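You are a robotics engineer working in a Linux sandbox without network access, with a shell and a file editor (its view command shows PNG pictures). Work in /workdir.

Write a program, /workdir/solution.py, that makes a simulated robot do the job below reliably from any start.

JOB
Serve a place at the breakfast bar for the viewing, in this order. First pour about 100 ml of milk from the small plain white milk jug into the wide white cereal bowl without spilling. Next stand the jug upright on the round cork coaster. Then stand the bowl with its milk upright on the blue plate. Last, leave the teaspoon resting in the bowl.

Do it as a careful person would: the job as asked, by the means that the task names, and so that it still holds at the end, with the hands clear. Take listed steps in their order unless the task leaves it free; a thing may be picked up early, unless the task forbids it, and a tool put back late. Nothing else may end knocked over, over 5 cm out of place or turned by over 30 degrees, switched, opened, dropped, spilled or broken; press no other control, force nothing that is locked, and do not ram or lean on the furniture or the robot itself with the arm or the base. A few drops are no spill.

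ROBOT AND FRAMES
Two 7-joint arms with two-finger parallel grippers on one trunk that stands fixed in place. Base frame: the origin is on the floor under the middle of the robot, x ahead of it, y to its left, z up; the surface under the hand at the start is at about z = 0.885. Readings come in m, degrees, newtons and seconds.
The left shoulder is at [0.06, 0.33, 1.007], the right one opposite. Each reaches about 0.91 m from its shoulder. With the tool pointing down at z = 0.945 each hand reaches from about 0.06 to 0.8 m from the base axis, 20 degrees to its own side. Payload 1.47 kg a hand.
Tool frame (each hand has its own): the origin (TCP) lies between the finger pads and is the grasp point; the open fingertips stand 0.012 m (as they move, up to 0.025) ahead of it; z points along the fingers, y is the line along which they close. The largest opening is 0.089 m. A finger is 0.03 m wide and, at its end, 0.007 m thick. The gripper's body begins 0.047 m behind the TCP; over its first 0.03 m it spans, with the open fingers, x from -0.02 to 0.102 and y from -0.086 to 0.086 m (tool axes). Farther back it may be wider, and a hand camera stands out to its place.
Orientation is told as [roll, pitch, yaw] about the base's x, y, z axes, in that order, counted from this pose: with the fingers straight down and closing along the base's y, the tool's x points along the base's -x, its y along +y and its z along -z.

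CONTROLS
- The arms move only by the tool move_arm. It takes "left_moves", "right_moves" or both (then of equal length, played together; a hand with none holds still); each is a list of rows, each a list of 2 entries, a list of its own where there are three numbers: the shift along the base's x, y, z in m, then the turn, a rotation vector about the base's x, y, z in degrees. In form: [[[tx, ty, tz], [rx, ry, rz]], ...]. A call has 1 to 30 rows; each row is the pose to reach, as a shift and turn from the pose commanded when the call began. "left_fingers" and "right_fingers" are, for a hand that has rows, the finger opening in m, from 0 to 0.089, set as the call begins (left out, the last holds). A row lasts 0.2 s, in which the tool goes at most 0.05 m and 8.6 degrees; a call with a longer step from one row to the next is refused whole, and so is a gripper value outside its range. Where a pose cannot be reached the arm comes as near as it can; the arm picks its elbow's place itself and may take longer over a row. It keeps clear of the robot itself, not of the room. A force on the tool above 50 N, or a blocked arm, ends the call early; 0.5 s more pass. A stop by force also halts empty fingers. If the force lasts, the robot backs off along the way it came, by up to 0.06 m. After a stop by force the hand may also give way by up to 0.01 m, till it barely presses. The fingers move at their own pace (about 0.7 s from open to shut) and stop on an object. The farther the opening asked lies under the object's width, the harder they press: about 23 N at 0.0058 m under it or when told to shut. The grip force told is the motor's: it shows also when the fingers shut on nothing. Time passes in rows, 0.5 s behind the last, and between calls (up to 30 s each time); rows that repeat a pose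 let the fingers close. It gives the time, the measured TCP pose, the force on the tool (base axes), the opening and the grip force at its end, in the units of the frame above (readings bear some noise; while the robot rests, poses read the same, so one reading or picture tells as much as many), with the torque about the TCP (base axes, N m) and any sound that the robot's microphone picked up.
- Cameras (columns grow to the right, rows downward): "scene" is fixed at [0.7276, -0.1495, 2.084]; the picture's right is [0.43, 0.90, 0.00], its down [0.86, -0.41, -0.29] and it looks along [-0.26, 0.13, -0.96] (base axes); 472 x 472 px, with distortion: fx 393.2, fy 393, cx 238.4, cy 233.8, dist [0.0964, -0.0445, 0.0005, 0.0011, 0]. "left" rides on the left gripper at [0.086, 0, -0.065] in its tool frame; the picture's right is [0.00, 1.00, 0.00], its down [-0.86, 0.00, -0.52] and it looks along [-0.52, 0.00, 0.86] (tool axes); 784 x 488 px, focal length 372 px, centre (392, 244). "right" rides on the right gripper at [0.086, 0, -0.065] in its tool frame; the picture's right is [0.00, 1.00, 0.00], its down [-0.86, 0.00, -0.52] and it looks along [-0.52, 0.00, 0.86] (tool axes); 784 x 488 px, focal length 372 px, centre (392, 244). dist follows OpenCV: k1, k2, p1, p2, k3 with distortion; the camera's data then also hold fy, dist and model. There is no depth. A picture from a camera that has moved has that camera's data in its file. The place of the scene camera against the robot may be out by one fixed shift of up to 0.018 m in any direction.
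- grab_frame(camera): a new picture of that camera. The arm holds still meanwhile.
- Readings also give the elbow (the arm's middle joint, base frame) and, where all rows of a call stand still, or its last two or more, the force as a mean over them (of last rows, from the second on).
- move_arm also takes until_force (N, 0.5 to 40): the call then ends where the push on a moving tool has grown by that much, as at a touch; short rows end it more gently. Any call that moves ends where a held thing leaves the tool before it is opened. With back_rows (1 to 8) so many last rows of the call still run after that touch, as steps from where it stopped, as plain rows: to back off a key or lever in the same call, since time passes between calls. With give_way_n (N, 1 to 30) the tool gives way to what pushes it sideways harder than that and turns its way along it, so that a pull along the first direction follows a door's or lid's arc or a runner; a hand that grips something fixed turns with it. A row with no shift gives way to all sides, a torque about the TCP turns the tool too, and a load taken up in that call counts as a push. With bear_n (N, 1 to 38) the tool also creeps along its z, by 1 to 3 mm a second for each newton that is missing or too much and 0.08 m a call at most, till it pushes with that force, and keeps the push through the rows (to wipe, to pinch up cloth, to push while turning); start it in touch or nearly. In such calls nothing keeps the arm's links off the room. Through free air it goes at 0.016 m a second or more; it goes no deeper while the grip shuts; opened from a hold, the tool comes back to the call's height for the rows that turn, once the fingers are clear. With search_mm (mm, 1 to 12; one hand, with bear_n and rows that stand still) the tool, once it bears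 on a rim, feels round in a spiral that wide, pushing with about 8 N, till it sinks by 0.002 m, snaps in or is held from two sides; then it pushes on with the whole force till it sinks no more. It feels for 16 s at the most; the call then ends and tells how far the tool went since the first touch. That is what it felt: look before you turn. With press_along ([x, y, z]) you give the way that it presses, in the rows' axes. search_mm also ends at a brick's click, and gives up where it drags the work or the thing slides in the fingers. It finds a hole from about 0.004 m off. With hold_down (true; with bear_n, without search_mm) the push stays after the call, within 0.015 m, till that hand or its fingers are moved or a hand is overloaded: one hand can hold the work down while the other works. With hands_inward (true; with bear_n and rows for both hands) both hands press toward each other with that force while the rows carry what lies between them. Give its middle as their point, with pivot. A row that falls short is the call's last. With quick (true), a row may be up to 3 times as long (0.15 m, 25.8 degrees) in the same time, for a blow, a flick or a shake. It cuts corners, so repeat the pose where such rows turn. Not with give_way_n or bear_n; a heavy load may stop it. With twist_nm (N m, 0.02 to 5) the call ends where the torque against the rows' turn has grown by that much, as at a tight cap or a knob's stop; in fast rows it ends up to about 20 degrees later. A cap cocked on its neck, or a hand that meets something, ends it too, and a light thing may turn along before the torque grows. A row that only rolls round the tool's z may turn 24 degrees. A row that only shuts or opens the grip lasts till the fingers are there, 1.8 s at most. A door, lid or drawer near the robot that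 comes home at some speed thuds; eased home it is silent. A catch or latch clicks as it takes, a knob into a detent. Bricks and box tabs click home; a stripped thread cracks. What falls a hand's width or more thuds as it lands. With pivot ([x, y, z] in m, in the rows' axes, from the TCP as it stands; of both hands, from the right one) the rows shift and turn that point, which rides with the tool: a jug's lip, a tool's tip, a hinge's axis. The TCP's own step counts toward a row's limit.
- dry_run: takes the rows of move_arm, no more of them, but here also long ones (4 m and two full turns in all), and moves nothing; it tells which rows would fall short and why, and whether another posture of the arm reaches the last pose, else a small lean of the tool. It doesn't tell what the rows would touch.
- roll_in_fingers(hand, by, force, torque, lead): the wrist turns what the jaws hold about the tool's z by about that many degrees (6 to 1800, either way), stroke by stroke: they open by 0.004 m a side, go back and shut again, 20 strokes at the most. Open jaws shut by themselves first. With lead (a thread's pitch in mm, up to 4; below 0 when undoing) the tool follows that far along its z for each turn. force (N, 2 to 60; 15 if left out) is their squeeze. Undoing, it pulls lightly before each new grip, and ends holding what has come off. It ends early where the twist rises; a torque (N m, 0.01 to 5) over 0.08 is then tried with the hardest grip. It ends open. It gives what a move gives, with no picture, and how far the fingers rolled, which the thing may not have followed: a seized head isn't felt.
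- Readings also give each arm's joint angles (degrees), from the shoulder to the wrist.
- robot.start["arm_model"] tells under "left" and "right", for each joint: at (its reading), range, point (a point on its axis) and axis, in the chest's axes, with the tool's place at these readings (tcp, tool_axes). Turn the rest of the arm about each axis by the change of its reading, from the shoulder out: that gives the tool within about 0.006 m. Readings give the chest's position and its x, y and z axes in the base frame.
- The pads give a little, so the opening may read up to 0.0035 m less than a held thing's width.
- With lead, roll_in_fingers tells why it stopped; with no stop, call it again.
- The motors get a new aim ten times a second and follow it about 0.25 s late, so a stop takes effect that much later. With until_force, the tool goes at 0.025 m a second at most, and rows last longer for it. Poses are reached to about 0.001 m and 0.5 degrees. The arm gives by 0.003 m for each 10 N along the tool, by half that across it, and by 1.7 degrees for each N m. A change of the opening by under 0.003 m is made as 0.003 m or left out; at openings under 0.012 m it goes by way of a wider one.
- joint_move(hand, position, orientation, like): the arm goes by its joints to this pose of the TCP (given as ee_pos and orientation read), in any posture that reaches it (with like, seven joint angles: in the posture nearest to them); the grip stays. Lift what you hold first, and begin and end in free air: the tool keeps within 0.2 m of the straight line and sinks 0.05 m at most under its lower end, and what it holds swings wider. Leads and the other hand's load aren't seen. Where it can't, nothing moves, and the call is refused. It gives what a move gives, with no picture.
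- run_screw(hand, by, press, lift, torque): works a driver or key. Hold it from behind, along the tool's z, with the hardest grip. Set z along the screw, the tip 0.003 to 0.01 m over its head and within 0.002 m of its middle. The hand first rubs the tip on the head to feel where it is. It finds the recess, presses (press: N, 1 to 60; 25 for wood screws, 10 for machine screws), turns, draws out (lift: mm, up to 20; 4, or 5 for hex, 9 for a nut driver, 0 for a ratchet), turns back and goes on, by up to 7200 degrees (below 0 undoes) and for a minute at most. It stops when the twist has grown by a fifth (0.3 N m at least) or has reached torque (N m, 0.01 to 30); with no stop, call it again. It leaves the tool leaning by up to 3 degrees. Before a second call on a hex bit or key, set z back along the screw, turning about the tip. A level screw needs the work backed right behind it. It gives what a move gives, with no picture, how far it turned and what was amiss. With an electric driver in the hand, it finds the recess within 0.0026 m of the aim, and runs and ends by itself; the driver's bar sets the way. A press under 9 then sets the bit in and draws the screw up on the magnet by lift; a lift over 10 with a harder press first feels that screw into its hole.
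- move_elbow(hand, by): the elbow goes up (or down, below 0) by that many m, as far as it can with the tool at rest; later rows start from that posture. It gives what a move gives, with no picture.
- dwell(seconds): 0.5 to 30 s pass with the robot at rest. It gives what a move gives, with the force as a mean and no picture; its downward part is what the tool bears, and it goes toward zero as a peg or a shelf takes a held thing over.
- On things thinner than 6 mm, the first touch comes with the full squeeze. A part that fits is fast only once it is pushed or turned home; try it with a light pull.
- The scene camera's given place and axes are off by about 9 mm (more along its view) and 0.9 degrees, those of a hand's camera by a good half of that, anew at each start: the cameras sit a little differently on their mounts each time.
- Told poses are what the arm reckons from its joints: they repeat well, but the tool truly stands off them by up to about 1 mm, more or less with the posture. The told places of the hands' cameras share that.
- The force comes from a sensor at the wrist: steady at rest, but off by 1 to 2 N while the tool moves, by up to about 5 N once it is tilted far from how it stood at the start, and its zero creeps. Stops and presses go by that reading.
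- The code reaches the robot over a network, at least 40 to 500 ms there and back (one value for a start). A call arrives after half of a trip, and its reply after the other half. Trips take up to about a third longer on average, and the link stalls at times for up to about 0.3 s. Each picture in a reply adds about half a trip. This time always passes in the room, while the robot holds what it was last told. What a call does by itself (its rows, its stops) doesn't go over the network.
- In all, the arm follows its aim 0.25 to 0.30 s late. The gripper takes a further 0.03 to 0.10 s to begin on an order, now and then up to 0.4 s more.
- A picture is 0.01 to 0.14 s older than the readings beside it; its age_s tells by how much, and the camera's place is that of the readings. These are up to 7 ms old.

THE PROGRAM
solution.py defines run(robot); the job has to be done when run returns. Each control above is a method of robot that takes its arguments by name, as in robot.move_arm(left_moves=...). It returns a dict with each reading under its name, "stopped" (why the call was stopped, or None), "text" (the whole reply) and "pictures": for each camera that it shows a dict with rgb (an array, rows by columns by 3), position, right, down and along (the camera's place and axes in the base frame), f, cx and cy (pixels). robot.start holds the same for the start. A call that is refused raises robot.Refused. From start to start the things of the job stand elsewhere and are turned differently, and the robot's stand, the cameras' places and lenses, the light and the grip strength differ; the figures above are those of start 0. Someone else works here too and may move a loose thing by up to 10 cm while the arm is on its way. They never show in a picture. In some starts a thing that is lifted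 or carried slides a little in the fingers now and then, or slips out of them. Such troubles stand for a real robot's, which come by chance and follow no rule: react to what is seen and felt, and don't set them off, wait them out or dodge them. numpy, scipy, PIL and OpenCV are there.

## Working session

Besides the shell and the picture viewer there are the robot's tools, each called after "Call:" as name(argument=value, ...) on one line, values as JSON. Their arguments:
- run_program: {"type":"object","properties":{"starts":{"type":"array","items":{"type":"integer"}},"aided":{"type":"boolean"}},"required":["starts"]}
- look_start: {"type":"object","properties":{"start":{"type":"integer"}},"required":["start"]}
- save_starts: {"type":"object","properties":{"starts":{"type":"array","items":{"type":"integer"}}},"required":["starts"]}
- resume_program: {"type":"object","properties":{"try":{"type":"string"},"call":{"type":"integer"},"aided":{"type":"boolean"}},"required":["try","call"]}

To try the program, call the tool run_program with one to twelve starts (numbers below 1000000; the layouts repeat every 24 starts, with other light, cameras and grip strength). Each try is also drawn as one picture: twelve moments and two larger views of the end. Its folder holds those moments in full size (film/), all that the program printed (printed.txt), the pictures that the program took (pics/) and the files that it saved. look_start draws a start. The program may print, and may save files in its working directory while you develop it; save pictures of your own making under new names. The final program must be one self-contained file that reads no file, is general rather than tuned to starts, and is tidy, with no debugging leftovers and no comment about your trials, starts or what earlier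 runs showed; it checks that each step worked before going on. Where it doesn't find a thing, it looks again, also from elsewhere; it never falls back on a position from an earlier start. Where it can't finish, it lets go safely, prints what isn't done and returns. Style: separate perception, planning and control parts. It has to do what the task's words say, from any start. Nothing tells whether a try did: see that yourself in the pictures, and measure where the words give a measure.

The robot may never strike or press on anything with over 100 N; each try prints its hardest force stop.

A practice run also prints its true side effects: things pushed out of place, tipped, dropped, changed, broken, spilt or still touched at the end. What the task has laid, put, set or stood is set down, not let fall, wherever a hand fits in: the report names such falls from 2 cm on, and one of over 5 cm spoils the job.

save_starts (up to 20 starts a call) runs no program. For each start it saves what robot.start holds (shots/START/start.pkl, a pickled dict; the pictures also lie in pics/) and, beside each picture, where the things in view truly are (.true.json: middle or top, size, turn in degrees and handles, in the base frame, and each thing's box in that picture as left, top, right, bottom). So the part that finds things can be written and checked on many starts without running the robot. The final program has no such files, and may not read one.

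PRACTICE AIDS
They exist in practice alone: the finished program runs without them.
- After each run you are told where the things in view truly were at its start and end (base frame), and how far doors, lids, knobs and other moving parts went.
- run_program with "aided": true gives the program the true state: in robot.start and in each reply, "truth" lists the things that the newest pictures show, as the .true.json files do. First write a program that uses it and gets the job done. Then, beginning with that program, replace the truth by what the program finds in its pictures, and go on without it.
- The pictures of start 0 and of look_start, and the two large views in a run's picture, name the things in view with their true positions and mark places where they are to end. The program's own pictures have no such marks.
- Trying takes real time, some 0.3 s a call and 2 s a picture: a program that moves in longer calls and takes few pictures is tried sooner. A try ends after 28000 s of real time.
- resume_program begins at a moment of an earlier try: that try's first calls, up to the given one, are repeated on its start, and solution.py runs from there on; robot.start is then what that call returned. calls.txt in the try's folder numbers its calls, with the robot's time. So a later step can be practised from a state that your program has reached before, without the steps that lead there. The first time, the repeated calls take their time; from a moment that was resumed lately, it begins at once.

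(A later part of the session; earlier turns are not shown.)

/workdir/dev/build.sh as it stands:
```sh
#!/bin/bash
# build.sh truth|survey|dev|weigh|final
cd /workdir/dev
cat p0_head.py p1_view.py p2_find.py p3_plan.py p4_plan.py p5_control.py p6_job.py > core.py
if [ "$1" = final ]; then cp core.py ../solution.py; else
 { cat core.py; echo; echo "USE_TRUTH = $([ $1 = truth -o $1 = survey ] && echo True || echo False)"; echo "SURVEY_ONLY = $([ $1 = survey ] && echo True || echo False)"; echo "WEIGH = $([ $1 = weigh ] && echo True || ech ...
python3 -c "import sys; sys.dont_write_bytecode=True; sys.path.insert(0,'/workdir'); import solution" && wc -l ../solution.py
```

```bash
cd /workdir/dev; cat t_plan.py; cat p0_head.py; ls ../ | head -80
```

```text
from ds import *
from t_hand import truth
from multiprocessing import Pool
Kind=namedtuple('Kind','name grips')
K={'jug':Kind('jug',jug_grips()),'bowl':Kind('bowl',bowl_grips()),'spoon':Kind('spoon',spoon_grips(-0.013))}
SLID=os.environ.get('SLID'); JIT=int(os.environ.get('JIT',0))
def true_layout(s):
    T=truth(s); j=T['milk jug']
    P={'jug':standing(j['centre'],BAR,j['yaw']+180)@shift(.0175),'bowl':standing(T['cereal bowl']['centre'],BAR),'coaster':standing(T['coaster']['centre'],BAR),'plate':standing(T['side plate']['centre'],BAR),'spoon':standing(T['teaspoon']['centre'],BAR,T['teaspoon']['yaw'])}
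    if JIT:
        rng=np.random.default_rng(JIT*100+s); n=['jug','jug','bowl','coaster','spoon'][rng.integers(5)]; a=rng.uniform(0,7); P[n]=shift(.08*np.cos(a),.08*np.sin(a))@P[n]@turn('z',rng.uniform(-30,30))
    F=standing(T['side plate']['centre'],0,T['side plate']['yaw']+90)
    cl=[(*moved(F,np.array([[.31+x,.34+y,0]]))[0,:2],.028,BAR+min(.14,.06+1.5*min(.12-abs(x),.18-abs(y)))) for x in np.linspace(-.11,.11,6) for y in np.linspace(-.17,.17,9)]
    return Layout(P,np.array(cl),box(np.arange(.2,1,.02),np.arange(-.6,.8,.02),[0])[:,:2])
def desc(p):
    if p.hold is None: return 'NONE'
    g=p.hold.grip; z=g[:3,2]
    return f"{p.hold.hand[0]}(p{-np.degrees(np.arcsin(z[2])):.0f},{bearing(z):.0f})c{p.cost:.1f}"+(f"stop({p.stopover[0,3]:.2f},{p.stopover[1,3]:.2f},{heading_of(p.stopover):.0f})" if p.stopover is not None else "")
def variants(h): return [h._replace(grip=pitched(h.grip,p),cost=(turned_by(pitched(h.grip,p),h.grip)/6)**2) for p in LOW_PITCHES]
def chain_of(R,L,name,aimf,held=None,at=None,ways=None):
    o=''
    for _ in range(4):
        aim=aimf(L); here=at if held else L.poses[name]; held=held and variants(held); p=Planner(R,L,K[name]).handling(aim,here,held); o+=desc(p)
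        if p.hold is None and held:
            so=L.stopovers(name,here); p=Planner(R,L,K[name]).direct(so,here,held)
            if p.hold: p=p._replace(stopover=p.goal[0]); o+='>'+desc(p)
        if p.hold is None: return o,None,None
        h=p.hold; r=R[h.hand]; a=at if held else shift(z=h.style.lift)@here
        b=shift(z=h.style.lift)@p.stopover if p.stopover is not None else p.goal[0] if aim.target is None else viewing(p.goal[0]@h.grip,aim.target)@inv(h.grip)
        rest=p.goal@h.grip if p.stopover is None else (p.stopover@h.grip)[None]
        w=np.array(r.low_way(name,L,h,a@h.grip,np.r_[(b@h.grip)[None],rest])[0]); F=(w@inv(h.grip))[:,:3,3]
        st,J=r.course(h.joints,np.r_[w,rest][None],L.posts(name),L.clutter)
        d=np.linalg.norm(np.diff(F,axis=0),axis=1); o+=f"[{d.sum():.2f} s{st[0]:.1f}] "; ways.append(F)
        if p.stopover is None:
            if not aim.afterwards: L.poses[name]=p.goal[-1]
            h=h._replace(joints=J[0,len(w)-1],cost=0.0)
            if SLID and aim.afterwards:
                t=b@h.grip; pin=shift(*h.grip[:3,3]); z=h.grip[:3,2]
                g=pitched(pin@turn('y',-18)@turn('x',np.sign(z[1])*np.degrees(np.arcsin(-z[2])))@inv(pin)@h.grip,11); h=h._replace(grip=g); b=t@inv(g)
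            return o,h,b
        L.poses[name]=p.stopover; held=None
    return o+'LOOP',None,None
def one(s):
    d=pickle.load(open(f'../shots/{s}/start.pkl','rb')); C={h:Chain(d,h) for h in('left','right')}
    R={'left':Reach(C['left'],C['right'].shoulder),'right':Reach(C['right'],C['left'].shoulder)}; L=true_layout(s); t0=time.time(); W=[]
    im=np.full((260,330,3),255,np.uint8); px=lambda p:(int(190-p[1]*250),int(280-p[0]*250))
    for x,y,r,t in L.all_posts(None): cv2.circle(im,px((x,y)),int(r*250),(120,120,120),1)
    cv2.putText(im,str(s),(2,14),0,.5,(0,0,0),1)
    pl=place_for_bowl(R,L,K['jug']); pre=''
    if pl is not None: pre=f'BOWL({pl[0,3]:.2f},{pl[1,3]:.2f}) '; L.poses['bowl']=pl; cv2.circle(im,px(pl[:2,3]),18,(255,0,0),1)
    a,h,at=chain_of(R,L,'jug',aim_to_pour,ways=W)
    if SLID and h: a+='|P '+desc(Planner(R,L,K['jug']).direct(aim_to_pour(L)._replace(afterwards=None),at,variants(h)))
    b=chain_of(R,L,'jug',aim_at_coaster,h,at,W)[0]; c=chain_of(R,L,'bowl',aim_at_plate,ways=W)[0]; e=chain_of(R,L,'spoon',aim_into_bowl,ways=W)[0]
    for F in W:
        for p,q in zip(F,F[1:]): z=q[2]-BAR; cv2.line(im,px(p),px(q),(0,160,0) if z<.035 else (0,170,255) if z<.06 else (0,0,255),2)
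    print(s,pre+a,'|CO',b,'|B',c,'|S',e,f'{time.time()-t0:.0f}s',flush=True); return im
if __name__=='__main__':
    with Pool(2) as p: sheet(p.map(one,[int(x) for x in sys.argv[2:]] or range(24),1),sys.argv[1],5,1.0)
"""Serve a place at the breakfast bar.

Pour 100 ml of milk from the jug into the bowl, stand the jug on the coaster,
stand the bowl on the blue plate and leave the teaspoon resting in the bowl.

Parts: geometry, shapes, perception, planning, control, the job.
Lengths are in metres, angles in degrees; a pose is a 4 x 4 matrix.
"""
import contextlib
import copy
import itertools
from collections import namedtuple

import cv2
import numpy as np
from scipy.spatial.transform import Rotation

# =============================================================================
# Geometry
# =============================================================================

TOOL_DOWN = np.diag([-1.0, 1.0, -1.0])  # tool axes at orientation [0, 0, 0]
inv = np.linalg.inv


def pose_of(position=(0, 0, 0), axes=None):
    pose = np.eye(4)
    pose[:3, 3] = position
    if axes is not None:
        pose[:3, :3] = axes
    return pose


def shift(x=0.0, y=0.0, z=0.0):
    return pose_of((x, y, z))


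def turn(axis, angle):
    return pose_of(axes=Rotation.from_euler(axis, angle, degrees=True).as_matrix())


def about_z(angles):
    return Rotation.from_rotvec(np.outer(angles, (0, 0, 1)), degrees=True)


def standing(xy, height, heading=0.0):
    """Pose of an upright thing whose foot is at this place."""
    return shift(xy[0], xy[1], height) @ turn("z", heading)


def aimed(heading, pitch):
    """Tool pointing along a heading and pitched down, its camera on top."""
    return turn("z", heading) @ turn("y", pitch) @ pose_of(axes=[[0, 0, 1], [0, -1, 0], [1, 0, 0]])


def moved(pose, points):
    """Points (n, 3) carried by one pose or by a stack of poses."""
    return points @ np.swapaxes(pose[..., :3, :3], -1, -2) + pose[..., None, :3, 3]


def wrapped(angle):
    return (angle + 180.0) % 360.0 - 180.0


def bearing(vector):
    return np.degrees(np.arctan2(vector[..., 1], vector[..., 0]))


def heading_of(pose):
    return bearing(pose[..., :3, 0])


def tilt_of(pose):
    return np.degrees(np.arccos(np.clip(pose[2, 2], -1, 1)))


def pitch_of(pose):
    """How far a pose is tipped forward, about its own y."""
    return np.degrees(np.arctan2(-pose[2, 0], pose[2, 2]))


def dip_of(tools):
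    """How far tool poses point down."""
    return -np.degrees(np.arcsin(np.clip(tools[..., 2, 2], -1, 1)))


def upright(pose, height):
    """A pose that is pitched about its own y, set upright at a height."""
    return standing(pose[:2, 3], height, bearing(pose[:3, 1]) - 90)


def distance(a, b):
    return np.linalg.norm(a[:3, 3] - b[:3, 3])


def apart(a, b):
    """Level distance between two poses."""
    return np.linalg.norm(a[:2, 3] - b[:2, 3])


def turned_by(a, b):
    return np.degrees(Rotation.from_matrix(a[:3, :3] @ b[:3, :3].T).magnitude())


def ring(radius, height, count):
    angle = np.linspace(-np.pi, np.pi, count, endpoint=False)
    return np.c_[radius * np.cos(angle), radius * np.sin(angle), np.full(count, height)]


def box(xs, ys, zs):
    return np.array([(x, y, z) for x in xs for y in ys for z in zs], float)


# =============================================================================
# Shapes
#
# A thing's frame has its origin in the middle of its foot, with z up.  The
# jug's x points to its spout, the spoon's x from its handle to its head.
# =============================================================================

BAR = 0.885  # height of the bar top
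WORKPLACE, WORKPLACE_HALF = (0.6, 0.15), 0.75  # the square about all that the arms reach on it
ROBOT_FRONT = 0.27  # nearer than this, the robot's own body shows beside the bar
CLUTTER_HEIGHT = 0.14  # taken for other things on the bar

JUG_HEIGHT, JUG_RIM, JUG_WALL, JUG_SPOUT = 0.1, 0.0303, 0.0028, 0.0078
JUG_HANDLE = np.array([(-0.040, 0.0868), (-0.046, 0.0875), (-0.054, 0.0862), (-0.062, 0.082),
                       (-0.0676, 0.075), (-0.0706, 0.0655), (-0.070, 0.0577)])  # its middle: x, z
JUG_HANDLE_RADIUS, JUG_HANDLE_BREADTH = 0.0041, (0, 0.0017, 0)
JUG_EYE = (-0.047, 0, 0.063)  # the centre of the handle's bow
JUG_TILTS = (20, 30, 40, 50, 60, 70, 75, 80, 90, 95)
JUG_HOLDS = (215, 201, 180, 146, 96, 45, 25, 10, 0, -20)  # ml that stay in it at these tilts
BOWL_LEVELS = (0.008, 0.011, 0.017, 0.023, 0.028, 0.036, 0.05)
BOWL_RADII = (0.029, 0.0345, 0.0415, 0.047, 0.051, 0.0565, 0.064)  # inside, at these levels
BOWL_HOLDS = (0, 8, 31, 62, 94, 156, 291)  # ml up to these levels
BOWL_HEIGHT, BOWL_RIM, BOWL_WALL = 0.068, 0.0743, 0.002
COASTER_HEIGHT, COASTER_RIM = 0.006, 0.05
PLATE_HEIGHT, PLATE_RIM, PLATE_WELL = 0.0225, 0.0922, 0.013  # it lies on a larger plate
MAT_RIM = 0.17  # the place mat under the plates
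SPOON_HEIGHT = 0.008

# Edges to look for: points on a line, its direction there, how far to its right
# the edge shows (for a rounded rim or handle), by which vector a flattened handle
# is broader than that, and the sign of the change in brightness from left to
# right (0 where that isn't known).  The right of a ring is its outside.
Outline = namedtuple("Outline", "points tangents sides breadths signs")


def outline(points, side=0.0, sign=0, breadth=(0.0, 0.0, 0.0)):
    step, count = np.gradient(points, axis=0), len(points)
    return Outline(points, step / np.linalg.norm(step, axis=1, keepdims=True),
                   np.full(count, side), np.tile(breadth, (count, 1)), np.full(count, sign))


def joined(*outlines):
    return Outline(*(np.concatenate(parts) for parts in zip(*outlines)))


def carried(pose, shape):
    return shape._replace(points=moved(pose, shape.points), tangents=shape.tangents @ pose[:3, :3].T,
                          breadths=shape.breadths @ pose[:3, :3].T)


def jug_rim(inset, count):
    angle = np.linspace(-180, 180, count, endpoint=False)
    radius = JUG_RIM - inset + JUG_SPOUT * np.exp(-np.abs(angle / 21) ** 1.7)
    return ring(radius, JUG_HEIGHT - 0.0006, count)


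def jug_outline():
    along = np.linspace(0, len(JUG_HANDLE) - 1, 14)
    x, z = (np.interp(along, np.arange(len(JUG_HANDLE)), column) for column in JUG_HANDLE.T)
    return joined(outline(jug_rim(JUG_WALL, 72), sign=1),
                  *(outline(np.c_[x, 0 * x, z], side * JUG_HANDLE_RADIUS, breadth=JUG_HANDLE_BREADTH)
                    for side in (-1, 1)))


def bowl_outline():
    rim = ring(BOWL_RIM - BOWL_WALL / 2, BOWL_HEIGHT - 0.0005, 120)
    return joined(outline(rim, -BOWL_WALL, 1), outline(rim[::2], BOWL_WALL / 2))


def spoon_outline():
    x = np.linspace(-0.066, 0.018, 28)
    stem = np.c_[x, 0 * x, np.interp(x, (-0.04, -0.01, 0.018), (0.0052, 0.01, 0.0128))]
    width = np.interp(x, (-0.06, 0.015), (0.0036, 0.0013))
    end = ring(0.0036, 0.0052, 12)[3:10] * (-1, 1, 1) - (0.065, 0, 0)
    head = ring(1, SPOON_HEIGHT, 32)[2:-1] * (0.0226, 0.0141, 1) + (0.0464, 0, 0)
    return joined(outline(stem, width), outline(stem, -width), outline(end), outline(head))


def finger_outline():
    """Edges of the fully open fingers as the hand's camera sees them, in the tool frame."""
    edges = [np.linspace(start, end, 12) / 1000 for start, end in (
        ((10.6, 44.4, 10.8), (-11.8, 44.5, 10.8)), ((-15.5, 45.0, 7.0), (-15.6, 45.0, -12.5)),
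        ((14.6, 50.3, 10.8), (14.5, 47.3, 10.8)), ((14.5, 51.8, 1.1), (14.5, 51.7, 8.9)),
        ((14.6, 53.0, -16.5), (14.6, 53.0, -7.4)))]
    return joined(*(outline(edge * (1, side, 1), sign=side) for edge in edges for side in (1, -1)))


JUG_OUTLINE, BOWL_OUTLINE = jug_outline(), bowl_outline()
SPOON_OUTLINE = spoon_outline()
COASTER_OUTLINE = outline(ring(COASTER_RIM, COASTER_HEIGHT, 72), sign=-1)
PLATE_OUTLINE = outline(ring(PLATE_RIM, PLATE_HEIGHT, 120), sign=1)
FINGER_OUTLINE = finger_outline()

# The things as upright posts, each x, radius and top in the thing's frame.
POSTS = {"jug": [(0.003, 0.038, JUG_HEIGHT), (-0.05, 0.022, 0.091)],
         "bowl": [(0, BOWL_RIM, BOWL_HEIGHT)],
         "coaster": [(0, COASTER_RIM, COASTER_HEIGHT)],
         "plate": [(0, 0.125, 0.028), (0, MAT_RIM, 0.003)],
         "spoon": [(x, 0.025, 0.014) for x in (-0.047, 0, 0.047)]}
LOAD_RADIUS = 0.075  # nothing that is carried is wider

# The gripper's body and its camera as balls, each x, y, z and radius in the tool frame.
HAND_BALLS = np.array([(0, 0.06, -0.065, 0.028), (0, -0.06, -0.065, 0.028), (0, 0, -0.085, 0.04),
                       (0.095, 0, -0.085, 0.025), (-0.045, 0, -0.1, 0.022),
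                       (0, 0, -0.15, 0.045), (0, 0, -0.235, 0.05)])
OPEN = 0.089  # widest opening of the fingers
CAMERA, SIGHT = (0.086, 0, -0.065), (-0.44, 0, 0.9)  # its place, and a line from there past the fingers
# The left arm as balls, each with its way from the wrist along the axes of the fifth and the sixth
# joint, or from the elbow along that of the fourth, and with its radius.
FOREARM_BALLS = np.array([(0, 0, 0.05), (0, 0.062, 0.044), (0.1, 0.06, 0.035),
                          (0.2, 0, 0.05), (0.3, 0, 0.055)])
ELBOW_BALLS = np.array([(0, 0.06), (0.075, 0.05)])
MAST = (-0.09, 0.0, 0.04, 2.0)  # x, y, radius, top
OWN_COLUMN, PARKED_ARM = (0.07, 1.09), (0.11, 1.45)  # radius and top about a shoulder

# Points whose hull covers a thing.
HULLS = {"jug": np.r_[jug_rim(-0.001, 36), ring(0.036, 0.038, 24), ring(0.027, 0, 24)],
         "bowl": np.r_[ring(0.077, BOWL_HEIGHT, 36), ring(0.068, 0.038, 36), ring(0.045, 0.008, 24)],
         "spoon": box((-0.075, 0.07), (-0.008, 0.008), (0, 0.014))}


def resting_in(bowl, heading):
    """Pose of the spoon with its head on the bowl's floor and its handle just over the rim."""
    return standing(bowl[:2, 3], bowl[2, 3] + 0.016, heading) @ turn("y", 38) @ shift(-0.046)


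def finger_hulls(gap):
    """Points whose hulls cover the two fingers, in the tool frame."""
    tip = np.interp(gap, (0, 0.057, 0.089), (0.025, 0.022, 0.012))
    finger = np.r_[box((-0.016, 0.016), (gap / 2, gap / 2 + 0.009), (tip,)),
                   box((-0.017, 0.017), (gap / 2, gap / 2 + 0.016), (tip - 0.025,)),
                   box((-0.019, 0.019), (gap / 2, gap / 2 + 0.035), (tip - 0.055,))]
    return finger, finger * (1, -1, 1)
dev
pics
runs
shots
solution.py
start0
tools_dump.py
```

```bash
cd /workdir/dev; cat p3_plan.py p5_control.py; cat w_dev.py
```

```text
# =============================================================================
# Planning
# =============================================================================

REGRASP = 3.0  # cost of setting a thing down and taking it anew
DEAD_END = 4 * REGRASP  # cost of a hold in which the next step can't be done
BARRED = 100.0  # cost of what an arm can't or mustn't do
LIFT = 0.02  # how far a load is kept above the things that it passes over
MARGIN = 0.03  # and how far to the side of what it passes by
FAR_LOOK, NEAR_LOOK = 0.13, 0.06  # distances, along the tool, of the looks before a grasp
SURVEY_HEIGHT = BAR + 0.43  # of a hand that looks over things unknown
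VIEW_HEIGHT, VIEW_PITCH = BAR + 0.27, 32.0  # of the camera and of the hand, to look while it holds the jug
LOW_PITCHES = (11.0, 17.0, 24.0)  # of a hand at the jug's handle; a flatter one would touch the bar

# A manner of holding: the opening to come and go with, the least and the greatest gap
# of the fingers in a sound grip, and how high the thing is carried over the bare bar.
Style = namedtuple("Style", "opening gaps lift")
BY_HANDLE, BY_NECK = Style(0.03, (0.013, 0.022), 0.025), Style(OPEN, (0.056, 0.07), 0.008)
BY_RIM, BY_STEM = Style(0.04, (0.006, 0.022), 0.02), Style(0.03, (0.002, 0.014), 0.015)
# A way to hold a thing: the tool's pose in the thing's frame, the joint angles at
# the first look and with the thing in the hand, and what it costs to get there.
Hold = namedtuple("Hold", "hand style grip entry joints cost")
# What a thing is taken for: series of poses to choose one from, what each costs, the styles
# that will do, a point to look at first, and an aim to go on to in the same hold.
Aim = namedtuple("Aim", "goals costs styles target afterwards", defaults=(None, None))
Handling = namedtuple("Handling", "cost hold goal stopover", defaults=(None, None, None))


def unwound(series):
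    """A series of arm coordinates in which a small step of the twist stays small where it passes 180."""
    series[..., 3] = np.unwrap(series[..., 3], discont=270, axis=0, period=360)
    return series


class Chain:
    """Kinematics of one arm, for stacks of poses."""

    # Postures to start from: the tool down, so with the elbow to either side, and the wrist bent up.
    SEEDS = np.radians([[0, 0, 0, 90, 0, 90, 0], [-40, 0, 40, 90, 0, 90, 0],
                        [40, 0, -40, 90, 0, 90, 0], [0, 30, 0, 115, 0, -37, 0]])
    SCALE = np.array([1, 0.008, 1, 0.004, 0.004, 0.004])  # makes lengths of the coordinates

    def __init__(self, start, hand):
        model = start["arm_model"][hand]
        chest = pose_of(start["chest position"], np.transpose(start["chest axes"]))
        axes = np.array(model["axis"]) @ chest[:3, :3].T
        self.axes = axes / np.linalg.norm(axes, axis=1, keepdims=True)
        self.points = moved(chest, np.array(model["point"]))
        self.shoulder = self.points[0]
        self.side = np.sign(self.shoulder[1])  # the right arm is the left one's mirror image
        self.zero, self.limits = np.radians(model["at"]), np.radians(model["range"]).T
        self.tool = chest @ pose_of(
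            model["tcp"], Rotation.from_matrix(np.transpose(model["tool_axes"])).as_matrix())
        self.twists = np.zeros((7, 4, 4))
        self.twists[:, :3, :3] = np.cross(np.eye(3), self.axes[:, None])
        self.twists[:, :3, 3] = np.cross(self.points, self.axes)

    def forward(self, joints):
        """Tool poses, and a point on each joint's axis and that axis."""
        frame = np.tile(np.eye(4), (len(joints), 1, 1))
        points, axes = [], []
        for angle, twist, point, axis in zip((joints - self.zero).T[..., None, None],
                                             self.twists, self.points, self.axes):
            points.append(frame[:, :3, :3] @ point + frame[:, :3, 3])
            axes.append(frame[:, :3, :3] @ axis)
            frame = frame @ (np.eye(4) + np.sin(angle) * twist + (1 - np.cos(angle)) * (twist @ twist))
        return frame @ self.tool, np.stack(points, 1), np.stack(axes, 1)

    def solve(self, poses, joints, rounds):
        """Joint angles brought nearer to the poses by the least turns, as the arm itself does it."""
        for _ in range(rounds):
            tool, points, axes = self.forward(joints)
            spin = np.cross(tool[:, :3, :3], poses[:, :3, :3], axis=1).sum(axis=2) / 2
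            error = np.c_[poses[:, :3, 3] - tool[:, :3, 3], 0.3 * spin]
            rates = np.concatenate([np.cross(axes, tool[:, None, :3, 3] - points), 0.3 * axes], 2)
            damped = np.swapaxes(rates, 1, 2) @ rates + 2e-4 * np.eye(6)
            step = (rates @ np.linalg.solve(damped, error[..., None]))[..., 0]
            step *= 0.4 / np.maximum(np.abs(step).max(axis=1, keepdims=True), 0.4)
            joints = np.clip(joints + step, *self.limits)
        return joints

    def coordinates(self, poses):
        """Poses as radius, bearing and height about the shoulder, then twist and lean.

        Along a straight line in these the arm swings round its shoulder, and a
        thing that is held upright at both ends stays upright.
        """
        offset = poses[:, :3, 3] - self.shoulder
        rotation = Rotation.from_matrix(poses[:, :3, :3] @ aimed(0, 90)[:3, :3].T)
        quaternion = rotation.as_quat()
        heading = 2 * bearing(quaternion[:, [3, 2]])
        lean = (about_z(-heading) * rotation).as_rotvec(degrees=True)
        return np.c_[np.hypot(*offset[:, :2].T), bearing(offset), offset[:, 2],
                     wrapped(heading - bearing(offset)), lean[:, :2]]

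    def poses_at(self, coordinates):
        radius, around, height, twist = coordinates[:, :4].T
        lean = Rotation.from_rotvec(np.c_[coordinates[:, 4:], 0 * radius], degrees=True)
        poses = np.tile(np.eye(4), (len(radius), 1, 1))
        poses[:, :3, :3] = (about_z(around + twist) * lean).as_matrix() @ aimed(0, 90)[:3, :3]
        poses[:, :3, 3] = self.shoulder + about_z(around).apply(np.c_[radius, 0 * radius, height])
        return poses

    def arc(self, *poses):
        """The way through some poses, as a function of shares from 0 to 1."""
        marks = unwound(self.coordinates(np.array(poses)))
        at = np.r_[0, np.cumsum(np.linalg.norm(np.diff(marks, axis=0) * self.SCALE, axis=1) + 1e-9)]
        return lambda shares: self.poses_at(
            np.transpose([np.interp(shares * at[-1], at, column) for column in marks.T]))

    def steps(self, joints, poses):
        """Move each posture to each pose; step by step, gives those that are still going and their poses."""
        first, last = unwound(np.array([self.coordinates(self.forward(joints)[0]), self.coordinates(poses)]))
        counts = np.linalg.norm((last - first) * self.SCALE, axis=1) // 0.06 + 1
        for step in range(1, int(counts.max()) + 1):
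            going = np.flatnonzero(counts >= step)
            poses = self.poses_at(first[going] + step / counts[going, None] * (last - first)[going])
            joints[going] = self.solve(poses, joints[going], 3)
            yield going, poses

    def reached(self, joints, poses):
        """Joint angles in which the arm comes to each pose from each posture."""
        joints = np.array(np.broadcast_to(joints, (len(poses), 7)))
        list(self.steps(joints, poses))
        return joints

    def postures(self, poses, seed=SEEDS[0]):
        """Joint angles in which the arm comes to each pose from a posture that faces it."""
        joints = np.tile(seed, (len(poses), 1))
        joints[:, 0] += np.radians(self.coordinates(poses)[:, 1]) * self.axes[0, 2]
        return self.reached(joints, poses)

    def entries(self, poses):
        """Postures for all the poses, from one seed after the other."""
        return np.concatenate([self.postures(poses, seed) for seed in self.SEEDS])


# =============================================================================
# Control
# =============================================================================

LOFT = 1.14  # height from which an empty hand swings freely
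ROW_TIME, MOST_ROWS = 0.2, 30
LIFTING_SPEED, CARRYING_SPEED = 0.04, 0.12
KNOCK = 8.0  # N that show that an empty hand has met something


class Setback(Exception):
    """Something went wrong that another attempt may mend."""


class OutOfSight(Setback):
    """A thing has to be searched for anew."""

    def __init__(self, name, trouble="isn't where it should be"):
        super().__init__(f"the {name} {trouble}")
        self.name = name


def eased(count):
    """Shares of a way, row by row, that start and end gently."""
    return (1 - np.cos(np.linspace(0, np.pi, count + 1)[1:])) / 2


class Arm:
    """One arm with its gripper and its camera."""

    def __init__(self, robot, hand, reach):
        self.robot, self.hand, self.reach, self.chain = robot, hand, reach, reach.chain
        self.reading = robot.start
        self.mount = Sighting(np.eye(4), 0.0)  # how the camera sits, and how surely that is known
        self.purpose = []  # the tool poses that its present moves lead up to

    def read(self, name):
        return self.reading[f"{self.hand}_{name}"]

    @property
    def pose(self):
        rotation = Rotation.from_euler("xyz", self.read("orientation"), degrees=True)
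        return pose_of(self.read("ee_pos"), rotation.as_matrix() @ TOOL_DOWN)

    @property
    def joints(self):
        return np.radians(self.read("joint angles"))

    @property
    def gap(self):
        return self.read("finger_gap")

    def rows(self, poses):
        now = self.pose
        turns = Rotation.from_matrix(poses[:, :3, :3] @ now[:3, :3].T).as_rotvec(degrees=True)
        for last, this in zip(turns, turns[1:]):
            if np.linalg.norm(this - last) > 180:  # past a half turn, keep on turning the same way
                this -= 360 * this / np.linalg.norm(this)
        return {f"{self.hand}_moves": np.stack([poses[:, :3, 3] - now[:3, 3], turns], 1).tolist()}

    def fail_at(self, pose, reason):
        """Give up a move, and have later plans keep off its pose and its purpose."""
        for shunned in (pose, *self.purpose):
            self.reach.shun(shunned, 10)
        raise Setback(f"{self.hand} hand to {np.round(pose[:3, 3], 2)}: {reason}")

    def check_reach(self, poses):
        if "fall short" in self.robot.dry_run(**self.rows(poses))["text"]:
            self.fail_at(poses[-1], "out of reach")

    def follow(self, poses, until_force=None):
        """Run through poses, one a row; tells whether the force asked for ended that early."""
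        options = {"until_force": until_force} if until_force else {}
        self.reading = self.robot.move_arm(**self.rows(poses), **options)
        stopped = self.reading["stopped"]
        if stopped and "as much as was asked" in stopped:
            return True
        if stopped and "left the tool" in stopped:
            raise Setback(stopped)
        if stopped:
            self.fail_at(self.pose, stopped)
        if distance(self.pose, poses[-1]) > 0.008 or turned_by(self.pose, poses[-1]) > 4:
            self.fail_at(poses[-1], "fell short")
        return False

    def glide(self, *poses, speed=0.18, spin=35.0, until_force=None):
        """Go smoothly through poses; speed and spin are the peak rates a second."""
        way = self.chain.arc(self.pose, *poses)
        marks = way(np.linspace(0, 1, 17))
        length = np.linalg.norm(np.diff(marks[:, :3, 3], axis=0), axis=1).max() * 16
        angle = max(turned_by(a, b) for a, b in zip(marks, marks[1:])) * 16
        rows = max(3, np.pi / 2 * max(length / speed, angle / spin) / ROW_TIME)
        legs = int(np.ceil(rows / MOST_ROWS))
        if length > 0.1 or angle > 15:
            self.check_reach(marks[1:])
        shares = eased(int(np.ceil(rows / legs)))
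        return any(self.follow(way((leg + shares) / legs), until_force) for leg in range(legs))

    def ease_to(self, pose, speed=LIFTING_SPEED):
        """Go to a pose close by, or as near to it as the arm can."""
        with contextlib.suppress(Setback):
            self.glide(pose, speed=speed)

    def grope_to(self, goal):
        """Go to a pose among things so slowly that the hand can stop at a touch."""
        start = self.pose
        if self.glide(goal, until_force=KNOCK):
            touched = self.pose
            self.ease_to(start)
            self.fail_at(touched, "something is in the way")

    def turn_joints(self, goal, posture):
        """Go by the joints to a pose and a posture; False if the robot finds no way."""
        angles = Rotation.from_matrix(goal[:3, :3] @ TOOL_DOWN).as_euler("xyz", degrees=True)
        try:
            self.reading = self.robot.joint_move(
                hand=self.hand, position=goal[:3, 3].tolist(), orientation=angles.tolist(),
                like=np.degrees(posture).tolist())
        except self.robot.Refused:
            return False
        if self.reading["stopped"]:
            self.fail_at(goal, self.reading["stopped"])
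        return True

    def swing(self, goal, posture):
        """Go to a pose in free air and there take a posture: at once, in two halves, or else by rows."""
        if not self.turn_joints(goal, posture):
            middle = self.chain.arc(self.pose, goal)(np.array([0.5]))
            self.turn_joints(middle[0], self.chain.reached(posture, middle)[0])
            if not self.turn_joints(goal, posture):
                self.glide(goal)

    def rise(self, height=LOFT):
        if self.pose[2, 3] < height - 0.01:
            self.glide(self.reach.raised(self.pose, self.joints, height)[0], speed=0.22)

    def go_to(self, goal, posture=None):
        """Bring the empty hand to a pose from above, with the arm in its natural or in a given posture."""
        posture = self.chain.postures(goal[None])[0] if posture is None else posture
        self.rise()
        if goal[2, 3] < LOFT - 0.01:
            self.swing(*self.reach.raised(goal, posture, LOFT))
            self.grope_to(goal)
        else:
            self.swing(goal, posture)

    def fingers(self, opening):
        if abs(opening - self.gap) > 0.002:
            self.reading = self.robot.move_arm(**{f"{self.hand}_moves": [[[0, 0, 0], [0, 0, 0]]] * 5,
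                                                  f"{self.hand}_fingers": opening})

    def weight(self):
        """What the tool bears now, against a zero that creeps."""
        self.reading = self.robot.dwell(seconds=0.6)
        return -self.read("mean force")[2]

    def view(self):
        """A new view from the hand, the fingers left out of it."""
        picture = self.robot.grab_frame(camera=self.hand)["pictures"][self.hand]
        if self.gap > OPEN - 0.001:
            self.mount = max(self.mount, calibrate_camera(View(picture), self.pose), key=lambda s: s.score)
        view = View(picture, self.mount.pose)
        for finger in finger_hulls(self.gap):
            view.hide(moved(self.pose, finger))
        return view


# ---- development wrapper ----
import pickle as _pk, time as _time
np.set_printoptions(precision=4, suppress=True, linewidth=170)
_NAMES = {"jug": "milk jug", "bowl": "cereal bowl", "coaster": "coaster", "plate": "side plate", "spoon": "teaspoon"}
_S = {"truth": {}, "n": 0, "log": [], "clock": 0, "calls": 0}
_run = run
import builtins as _b
_DETAIL = []
def print(*a, **k):
    line = " ".join(str(x) for x in a); _DETAIL.append(line)
    if line.startswith(("Setback", "Not done", "Done", "clock")): _b.print(line[:200])


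class _Proxy:
    def __init__(s, r):
        s._r = r; s.start = r.start; s.Refused = r.Refused
    def __getattr__(s, k):
        f = getattr(s._r, k)
        def g(**a):
            _S["calls"] += 1
            try:
                r = f(**a)
            except s.Refused as e:
                print("   REFUSED", k, str(e)[:300]); raise
            _S["clock"] = r.get("clock", _S["clock"])
            if k == "grab_frame":
                _S["n"] += 1
                _S["truth"] = {t["name"]: t for t in r.get("truth", []) if "size" in t}
            if k == "dry_run" and "fall short" in r["text"]:
                print("   DRY", r["text"][:400])
            if r.get("stopped") and "as much as was asked" not in r["stopped"]:
                print("   STOPPED", r["stopped"][:300])
            for l in r["text"].split("\n"):
                if "sound" in l or "heard" in l: print("   ", _S["clock"], l[:200])
            return r
        return g


def _true_pose(name, t):
    if name == "jug":
        return standing(t["centre"], t["foot_top_z"][0], t["yaw"] + 180) @ shift(0.0175)
    return standing(t["centre"], BAR if name in ("plate", "coaster") else t["foot_top_z"][0], t["yaw"] if name == "spoon" else 0)


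_vinit = View.__init__
def _v(self, picture, correction=np.eye(4)):
    _vinit(self, picture, correction); self.n = _S["n"]; self.truth = _S["truth"]; self.corr = correction
View.__init__ = _v


def _rec(kind, view, *args, out=None):
    _S["log"].append(dict(kind=kind, n=view.n, corr=view.corr, clear=cv2.imencode(".png", view.clear)[1], args=args, truth=view.truth, out=out))


def _fmt(p):
    return f"({p[0,3]:.4f},{p[1,3]:.4f},{p[2,3]:.3f}) h{heading_of(p):.0f}"


def _wrap_finder(name, F):
    def g(view, last, half):
        t = view.truth.get(_NAMES[name]); T = _true_pose(name, t) if t else None
        if USE_TRUTH:
            r = Sighting(T, 1.0) if t and np.abs(T[:2, 3] - last[:2, 3]).max() < half else Sighting(None, 0.0)
        else:
            r = F.find(view, last, half)
        _rec(name, view, np.array(last), half, out=tuple(r))
        ok = r.score > (F.nearby if half < 0.5 else F.anywhere)
        if half < 0.5 or ok:
            print(f"   [{_S['calls']}] pic{view.n} {name}:", "" if ok else "MISS", f"{_fmt(r.pose)} s{r.score:.2f} d{apart(r.pose,last)*1000:.0f}" if r.pose is not None else None,
                  f"err {((r.pose-T)[:3,3]*1000).round(1)} {wrapped(heading_of(r.pose)-heading_of(T)):.0f}" if r.pose is not None and t and not USE_TRUTH else "")
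            if half < 0.5 and (not ok or apart(r.pose, last) > 0.02): _NOTES.append(f"{name}@{view.n}:" + (f"moved{apart(r.pose,last)*1000:.0f}" if ok else f"miss{r.score:.2f}"))
        return r
    return F._replace(find=g)


_NOTES = []
for _k in FINDERS:
    FINDERS[_k] = _wrap_finder(_k, FINDERS[_k])

def _scored(f0, *a):
    global fit_outline
    g0 = fit_outline; box_ = []
    def f(*a): box_.append(g0(*a)); return box_[-1]
    fit_outline = f
    r = f0(*a); fit_outline = g0
    return r, max(b.score for b in box_)
_sa = find_close_up
def find_close_up(view, shape, pose):
    name = {id(JUG_OUTLINE): "jug", id(BOWL_OUTLINE): "bowl", id(SPOON_OUTLINE): "spoon"}[id(shape)]
    r, sc = _scored(_sa, view, shape, pose); t = view.truth.get(_NAMES[name]); T = _true_pose(name, t) if t else None
    _rec("close", view, name, pose, out=(r, sc))
    print(f"   [{_S['calls']}] pic{view.n} close {name} {sc:.2f}", f"d{apart(r,pose)*1000:.1f}" if r is not None else "MISS",
          f"true-exp {((inv(pose)@T)[:3,3]*1000).round(1)} {wrapped(heading_of(T)-heading_of(pose)):.0f} tilt {t['tilt']}" if t else "")
    if sc < 0.5: _NOTES.append(f"close-{name}@{view.n}:{sc:.2f}")
    if USE_TRUTH and t: return T if apart(T, pose) < 0.006 else None
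    return r
_fh = find_held_jug
def find_held_jug(view, last, tool):
    r, sc = _scored(_fh, view, last, tool); t = view.truth.get("milk jug")
    _rec("held", view, last, tool, out=(r, sc))
    d = Rotation.from_matrix((inv(last) @ r)[:3, :3]).as_rotvec(degrees=True) if r is not None else None
    print(f"   [{_S['calls']}] pic{view.n} in hand s{sc:.2f}", "MISS" if r is None else f"turn {d.round(0)} tilt {tilt_of(r):.0f}", f"true {t['tilt']}" if t else "")
    if r is None or np.linalg.norm(d) > 9: _NOTES.append(f"held@{view.n}:" + (f"miss{sc:.2f}" if r is None else f"turn{np.linalg.norm(d):.0f}"))
    return None if USE_TRUTH else r
_edge = milk_edge
def milk_edge(view, bowl):
    _S["edge"] = _edge(view, bowl); return _S["edge"]
_milk = milk_in
def milk_in(view, bowl):
    v = _milk(view, bowl); _rec("milk", view, bowl, out=v); print(f"   pic{view.n} MILK {v}", np.array(_S["edge"])); _NOTES.append(f"ml{v or 0:.0f}/{_S['edge'][1]:.2f}"); return v
_feel = Load.feel
def _fl(self):
    g = _S.get("gap"); _feel(self); _S["gap"] = (self.kind.name, self.arm.gap)
    if g and g[0] == self.kind.name and abs(g[1] - self.arm.gap) > 0.0005:
        print(f"   [{_S['calls']}] GAP {g} -> {self.arm.gap}"); _NOTES.append(f"g{g[0][0]}{self.arm.gap*1000:.1f}")
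Load.feel = _fl
_look = Server.look
def _lk(self, arm):
    v = _look(self, arm)
    t = self.load and v.truth.get(_NAMES[self.load.kind.name])
    if t: print(f"   pic{v.n} held {self.load.kind.name} tilt {t['tilt']}/{tilt_of(self.load.pose):.0f} off {((_true_pose(self.load.kind.name, t) - self.load.pose)[:3,3]*1000).round(0)} gap {arm.gap}")
    _rec("look", v, dict(self.layout.poses if self.layout else {}), self.load and self.load.pose, arm.pose)
    return v
Server.look = _lk
_sp = find_spoon_in
def find_spoon_in(view, bowl):
    r = _sp(view, bowl); _rec("inbowl", view, bowl, out=r.score); print(f"   pic{view.n} spoon in bowl", r.score, _fmt(r.pose)); _NOTES.append(f"streak{r.score:.2f}"); return r
_pdt = Server.pour_out
def _pd(self, goal, amount):
    p0, r0 = self.poured, self.rest; r = _pdt(self, goal, amount)
    print(f"   [{_S['calls']}] TIP {amount:.0f} rest {r0:.0f}->{self.rest:.0f} weighed {self.poured-p0:.0f}"); _NOTES.append(f"r{self.rest:.0f}w{self.poured-p0:.0f}" if r else "slid"); return r
Server.pour_out = _pd
_map = map_bar
def map_bar(views, poses):
    r = _map(views, poses); _S["log"].append(dict(kind="map", ns=[v.n for v in views], poses=dict(poses))); print("   map", len(r[0]), len(r[1])); return r

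_handling = Planner.handling
def _h(self, aim, here, held=None):
    p = _handling(self, aim, here, held)
    _S["log"].append(dict(kind="plan", thing=self.kind.name, poses=dict(self.layout.poses), clutter=self.layout.clutter, bare=self.layout.bare, here=here, held=held and [tuple(h._replace(style=tuple(h.style))) for h in held], call=_S["calls"]))
    if p.hold:
        z = p.hold.grip[:3, 2]
        print(f"[{_S['calls']}] t={_S['clock']:.0f} PLAN {self.kind.name} {p.hold.hand} pitch {-np.degrees(np.arcsin(z[2])):.0f} skew {bearing(z):.0f} cost {p.cost:.1f}",
              "stop " + _fmt(p.stopover) if p.stopover is not None else "goal " + _fmt(p.goal[0]))
        if self.kind is JUG: _NOTES.append(f"[{'h' if held else p.hold.hand[0].upper()}{p.cost:.0f}{'stop' if p.stopover is not None else ''}]")
    return p
Planner.handling = _h
_pfb = place_for_bowl
def place_for_bowl(*a):
    r = _pfb(*a)
    if r is not None: print("BOWL to", _fmt(r)); _NOTES.append("[bowl]")
    return r

_fingers = Arm.fingers
def _f(self, opening):
    _S.pop("gap", None)
    if opening == 0: _S["w0"] = self.weight() if WEIGH else 0
    _fingers(self, opening)
    if opening == 0: print(f"   [{_S['calls']}] shut gap {self.gap:.4f} force {self.read('finger_force')} F {self.read('force')} z {self.pose[2,3]:.4f}")
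Arm.fingers = _f
_sd = Server.set_down
def _s(self, goal, force=3.0):
    _S["end"] = goal @ self.load.grip()
    _sd(self, goal, force)
Server.set_down = _s
_lg = Server.let_go
def _l(self, pose):
    arm = self.load.arm; kind = self.load.kind
    if "end" in _S: print(f"   [{_S['calls']}] release {kind.name} dz {(arm.pose[2,3]-_S['end'][2,3])*1000:.1f} gap {arm.gap}")
    _S.pop("end", None); _lg(self, pose)
Server.let_go = _l
_carry = Reach.low_way
def _c(self, name, layout, hold, start, series):
    w, c0 = _carry(self, name, layout, hold, start, series); P = (np.array(w) @ inv(hold.grip))[:, :3, 3]
    c, J = self.course(hold.joints, np.r_[w, series][None], layout.posts(name), layout.clutter)
    print(f"   [{_S['calls']}] way {np.linalg.norm(np.diff(P,axis=0),axis=1).sum():.2f}/{apart(start,series[0]):.2f} s{c[0]:.1f} foot mm", ((P[::3,2]-BAR)*1000).round().astype(int), np.degrees(J[0,len(w)-1]).round().astype(int))
    if c[0] > 8: _NOTES.append(f"way{c[0]:.0f}")
    return w, c0
Reach.low_way = _c


_follow = Arm.follow
def _fo(self, poses, until_force=None):
    a = self.read("joint angles"); p0 = self.pose
    try: return _follow(self, poses, until_force)
    finally: _S["log"].append(dict(kind="move", hand=self.hand, call=_S["calls"], a=a, b=self.read("joint angles"), p0=p0, poses=poses, p1=self.pose, force=self.read("force")))
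Arm.follow = _fo
_fa = Arm.fail_at
def _fail(self, pose, reason):
    print(f"   [{_S['calls']}] FAIL", reason[:80]); _NOTES.append("FAIL"); _fa(self, pose, reason)
Arm.fail_at = _fail
_swing = Arm.swing
def _sw(self, goal, posture):
    a = self.read("joint angles"); like = np.degrees(posture)
    try: return _swing(self, goal, posture)
    finally:
        _S["log"].append(dict(kind="swing", hand=self.hand, call=_S["calls"], a=a, b=self.read("joint angles"), like=like, p1=self.pose))
        d = np.abs(like - self.read("joint angles")).max()
        if d > 8: print(f"   [{_S['calls']}] SWING", like.round(), self.read("joint angles")); _NOTES.extend([f"swing{d:.0f}"] * int(d > 25))
Arm.swing = _sw


_ffs = find_fallen_spoon
def find_fallen_spoon(views, last):
    backdrops = [b.view for b in _S["server"].backdrops]
    r = _ffs(views, last); t = views[0].truth.get("teaspoon") or views[1].truth.get("teaspoon")
    _S["log"].append(dict(kind="fallen", ns=[v.n for v in views + backdrops], corrs=[v.corr for v in views + backdrops], clears=[cv2.imencode(".png", v.clear)[1] for v in views + backdrops], truth=t, out=r, bowl=_S["server"].layout.poses["bowl"]))
    m = (r @ shift(z=0.006))[:3, 3] if r is not None else None
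    tz = t and np.array([*t["centre"][:2], np.mean(t["foot_top_z"])])
    print(f"   [{_S['calls']}] pic{views[0].n} FALLEN", r is not None and f"{_fmt(r)} slope {pitch_of(r):.0f}", t and f"true r{np.linalg.norm(tz[:2]-_S['server'].layout.poses['bowl'][:2,3]):.3f} z{np.array(t['foot_top_z'])-BAR} tilt {t['tilt']} yaw {t['yaw']}", t and r is not None and f"err {((m-tz)*1000).round()}")
    _NOTES.append("fallen" + ("" if r is not None else "None")); return r
_init = Server.__init__
def _in(self, robot): _init(self, robot); _S["server"] = self; _S["rng"] = np.random.default_rng(int(abs(robot.start["left_ee_pos"][0]) * 1e4)); _S["drops"] = DROP
Server.__init__ = _in
_fo2 = Arm.follow
def _fd(self, poses, until_force=None):
    sv = _S["server"]; L = sv.load
    if _S["drops"] and L and L.kind.name == "spoon" and not until_force and _S.get("armed"):
        r = np.linalg.norm((poses @ inv(L.seat))[:, :2, 3] - sv.layout.poses["bowl"][:2, 3], axis=1)
        k = np.flatnonzero(r < _S["armed"])
        if len(k) and len(poses) > 5:
            k = max(k[0] - 1, 0); _S["armed"] = 0; _S["drops"] -= 1
            if k: _fo2(self, poses[:k])
            self.reading = self.robot.move_arm(**self.rows(poses[k:k + 3]), **{f"{self.hand}_fingers": 0.02})
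            _fingers(self, 0.0); _NOTES.append("DROP")
            raise Setback("forced: left the tool")
    return _fo2(self, poses, until_force)
Arm.follow = _fd
_ls = Server.leave_spoon
_pick = Server.pick
def _pk_(self, kind, hold):
    r = _pick(self, kind, hold)
    if kind.name == "spoon":
        _NOTES.append(f"pick{self.arms[hold.hand].gap*1000:.0f}" if r else "nopick")
        if r and _S["drops"]:
            if apart(self.layout.poses["spoon"], self.layout.poses["bowl"]) < 0.2 and "spoon0" in _S:
                arm = self.load.arm; arm.glide(shift(z=0.04) @ arm.pose); self.look(arm)
                b = self.layout.poses["bowl"]; d = bearing((b - _S["spoon0"])[:2, 3]); self.stand_at(standing(b[:2, 3], BAR, d) @ shift(-0.26) @ turn("z", _S["rng"].uniform(-30, 30)), insist=True); return False
            _S.setdefault("spoon0", self.layout.poses["spoon"]); _S["armed"] = _S["rng"].uniform(0.035, 0.085)
    return r
Server.pick = _pk_
if DROP:
    Server.pour = Server.stand_jug = lambda self: True
    MOST_ROUNDS, MOST_SETBACKS = 14, 12


def _dump(self):
    if self.take(BOWL, aim_at_plate(self.layout)) is None: return False
    arm = self.load.arm
    arm.glide(shift(z=0.09) @ arm.pose); P = self.load.pose; g = self.load.seat; a = bearing(g[:3, 3])
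    best = None
    for sign in (1, -1):
        poses = [P @ turn("z", a) @ shift(0, 0, 0.05) @ turn("x", sign * t) @ shift(0, 0, -0.05) @ turn("z", -a) @ g for t in np.linspace(0, 85, 31)[1:]]
        try:
            arm.check_reach(np.array(poses)); back = arm.pose
            arm.follow(np.array(poses)); self.robot.dwell(seconds=6); arm.follow(np.array(poses[::-1])); break
        except Setback as e: print("Setback", e)
    raise SystemExit
if DUMP: Server.stand_bowl = _dump


def run(robot):
    t0 = _time.process_time()
    try:
        if SURVEY_ONLY: Server(_Proxy(robot)).survey()
        elif RESUME:
            sv = Server(_Proxy(robot)); e = [e for e in _pk.load(open(f"/workdir/runs/{RESUME}/log.pkl", "rb")) if e["kind"] == "plan"][0]
            sv.layout = Layout(e["poses"], e["clutter"], e["bare"]); sv.parked.add(sv.arms["left"]); arm = sv.arms["right"]
            seat, mount = _pk.load(open("/tmp/seat.pkl", "rb")); arm.mount = Sighting(mount, 0.99)
            hold = Planner(sv.reaches, sv.layout, JUG).handling(aim_to_pour(sv.layout), sv.layout.poses["jug"]).hold
            sv.load = Load(JUG, arm, hold, seat); sv.locate(arm, "bowl")
            print("Done" if sv.attempt(sv.pour) and sv.attempt(sv.stand_jug) and sv.attempt(sv.withdraw) else "Not done")
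        else: _run(_Proxy(robot))
    except SystemExit: pass
    finally:
        _pk.dump(_S["log"], open("log.pkl", "wb"))
        _b.print(" ".join(_NOTES)[:700])
        print(f"clock {_S['clock']} calls {_S['calls']} pics {_S['n']} cpu {_time.process_time()-t0:.0f}")
        open("detail.txt", "w").write("\n".join(_DETAIL) + "\n")
```

```bash
cd /workdir/dev; export OMP_NUM_THREADS=1 OPENBLAS_NUM_THREADS=1; ./build.sh dev; cp ../solution.py /tmp/dev_build.py; cp old9/solution_final.py ../solution.py; time python3 t_plan.py p.png > /tmp/plan_before.txt; sort -n /tmp/plan_before.txt | cut -c1-260
```

```text
2350 ../solution.py
0 r(p18,-90)c2.7[0.25 s1.2]  |CO r(p18,-90)c1.0[0.33 s0.9]  |B r(p70,-60)c0.3[0.45 s0.2]  |S l(p90,180)c1.3[0.18 s1.1]  5s
1 r(p24,90)c4.5[0.56 s1.7]  |CO r(p24,90)c1.7[0.19 s1.3]  |B r(p70,80)c0.3[0.46 s0.2]  |S l(p90,180)c2.1[0.21 s1.4]  4s
2 r(p18,90)c4.1[0.69 s1.6]  |CO r(p18,90)c1.8[0.23 s1.7]  |B r(p70,-60)c0.2[0.38 s0.2]  |S l(p90,180)c1.7[0.06 s1.4]  4s
3 l(p24,90)c7.2[0.54 s1.2]  |CO l(p24,90)c4.3[0.26 s2.2]  |B r(p70,-60)c0.2[0.31 s0.1]  |S l(p75,0)c2.5[0.14 s1.5]  4s
4 r(p33,160)c10.5stop(0.74,-0.16,-75)[0.19 s0.7] r(p24,90)c3.0[0.31 s1.5]  |CO r(p24,90)c0.7[0.41 s0.7]  |B l(p70,-120)c0.3[0.39 s0.2]  |S l(p75,180)c3.1[0.08 s2.6]  15s
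5 l(p18,90)c3.8[0.64 s2.0]  |CO l(p18,90)c1.5[0.35 s1.4]  |B r(p70,-60)c0.3[0.31 s0.2]  |S l(p75,0)c1.6[0.11 s0.9]  5s
6 l(p33,140)c12.6stop(0.74,0.02,135)[0.21 s0.9] r(p18,-90)c3.6[0.78 s2.1]  |CO r(p18,-90)c1.5[0.61 s1.9]  |B l(p70,-100)c0.3[0.40 s0.2]  |S l(p90,180)c1.4[0.22 s0.8]  15s
7 r(p18,-90)c4.4[0.78 s1.9]  |CO r(p18,-90)c1.5[0.29 s1.1]  |B l(p70,-140)c0.3[0.46 s0.2]  |S l(p75,0)c4.2[0.21 s0.9]  5s
8 l(p18,90)c2.8[0.64 s1.6]  |CO l(p18,90)c0.9[0.30 s0.8]  |B r(p70,-40)c0.3[0.33 s0.2]  |S l(p75,0)c3.2[0.19 s1.6]  5s
9 r(p18,90)c2.8[0.88 s1.4]  |CO r(p18,90)c1.0[0.52 s1.0]  |B r(p70,-80)c0.3[0.44 s0.2]  |S l(p90,180)c1.5[0.08 s1.2]  4s
10 r(p24,-90)c4.4[0.44 s2.1]  |CO r(p24,-90)c1.4[0.46 s1.2]  |B r(p70,-80)c0.3[0.43 s0.2]  |S l(p90,180)c1.1[0.00 s0.8]  3s
11 r(p43,-160)c10.1stop(0.70,-0.14,105)[0.15 s0.8] r(p24,-90)c3.4[0.42 s1.6]  |CO r(p24,-90)c0.8[0.40 s0.8]  |B r(p70,-100)c0.3[0.36 s0.2]  |S r(p75,0)c2.0[0.20 s1.2]  13s
12 r(p18,-90)c3.1[0.42 s1.4]  |CO r(p18,-90)c1.0[0.48 s0.9]  |B l(p70,-0)c0.2[0.34 s0.1]  |S l(p75,0)c2.3[0.08 s1.3]  4s
13 r(p24,90)c3.2[0.51 s1.2]  |CO r(p24,90)c0.8[0.27 s0.8]  |B r(p70,-40)c0.3[0.36 s0.2]  |S l(p90,180)c1.3[0.07 s1.1]  4s
14 l(p43,0)c6.9stop(0.82,0.06,-15)[0.03 s0.3] r(p18,90)c2.7[0.70 s1.4]  |CO r(p18,90)c0.8[0.36 s0.8]  |B r(p70,60)c0.3[0.51 s0.2]  |S l(p75,0)c1.9[0.17 s1.3]  12s
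15 l(p24,90)c6.5[0.50 s2.4]  |CO l(p24,90)c2.9[0.44 s1.3]  |B l(p70,-0)c0.4[0.45 s0.3]  |S l(p90,180)c1.2[0.17 s0.8]  3s
16 l(p43,180)c8.9stop(0.74,0.04,135)[0.08 s0.3] r(p18,-90)c4.1[0.80 s2.6]  |CO r(p18,-90)c1.5[0.40 s2.3]  |B l(p70,-120)c0.3[0.37 s0.2]  |S l(p75,0)c1.9[0.05 s0.9]  12s
17 r(p18,90)c3.1[0.46 s1.6]  |CO r(p18,90)c0.9[0.41 s0.9]  |B l(p70,-120)c0.3[0.29 s0.2]  |S l(p90,180)c1.3[0.02 s1.0]  3s
18 l(p33,0)c9.1stop(0.82,-0.04,-15)[0.12 s1.1] r(p18,90)c3.4[0.59 s1.4]  |CO r(p18,90)c1.6[0.21 s1.4]  |B r(p70,60)c0.3[0.44 s0.2]  |S l(p90,180)c2.3[0.17 s1.4]  16s
19 r(p18,-90)c4.0[0.53 s2.0]  |CO r(p18,-90)c1.1[0.33 s1.1]  |B r(p70,-120)c0.4[0.46 s0.3]  |S l(p75,0)c2.1[0.21 s0.7]  4s
20 r(p33,180)c11.5stop(0.70,-0.06,-120)[0.19 s1.1] l(p18,90)c4.7[0.49 s1.6]  |CO l(p18,90)c3.0[0.20 s2.9]  |B r(p70,-80)c0.3[0.40 s0.2]  |S l(p90,180)c1.9[0.17 s1.1]  14s
21 r(p18,90)c3.6[0.86 s1.7]  |CO r(p18,90)c1.0[0.36 s1.0]  |B r(p70,-120)c0.4[0.46 s0.2]  |S l(p90,180)c1.9[0.20 s1.4]  4s
22 BOWL(0.70,-0.30) l(p24,90)c8.4stop(0.81,-0.04,-75)[0.01 s0.5] r(p18,90)c2.7[0.40 s1.4]  |CO r(p18,90)c0.8[0.13 s0.8]  |B r(p70,60)c0.2[0.46 s0.3]  |S l(p90,180)c2.3[0.11 s0.7]  29s
23 r(p18,-90)c3.7[0.64 s2.3]  |CO r(p18,-90)c0.9[0.40 s0.8]  |B l(p70,-120)c0.3[0.44 s0.2]  |S l(p75,180)c5.1[0.14 s2.8]  5s
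real	1m48.668s
user	3m9.243s
sys	0m1.615s
```

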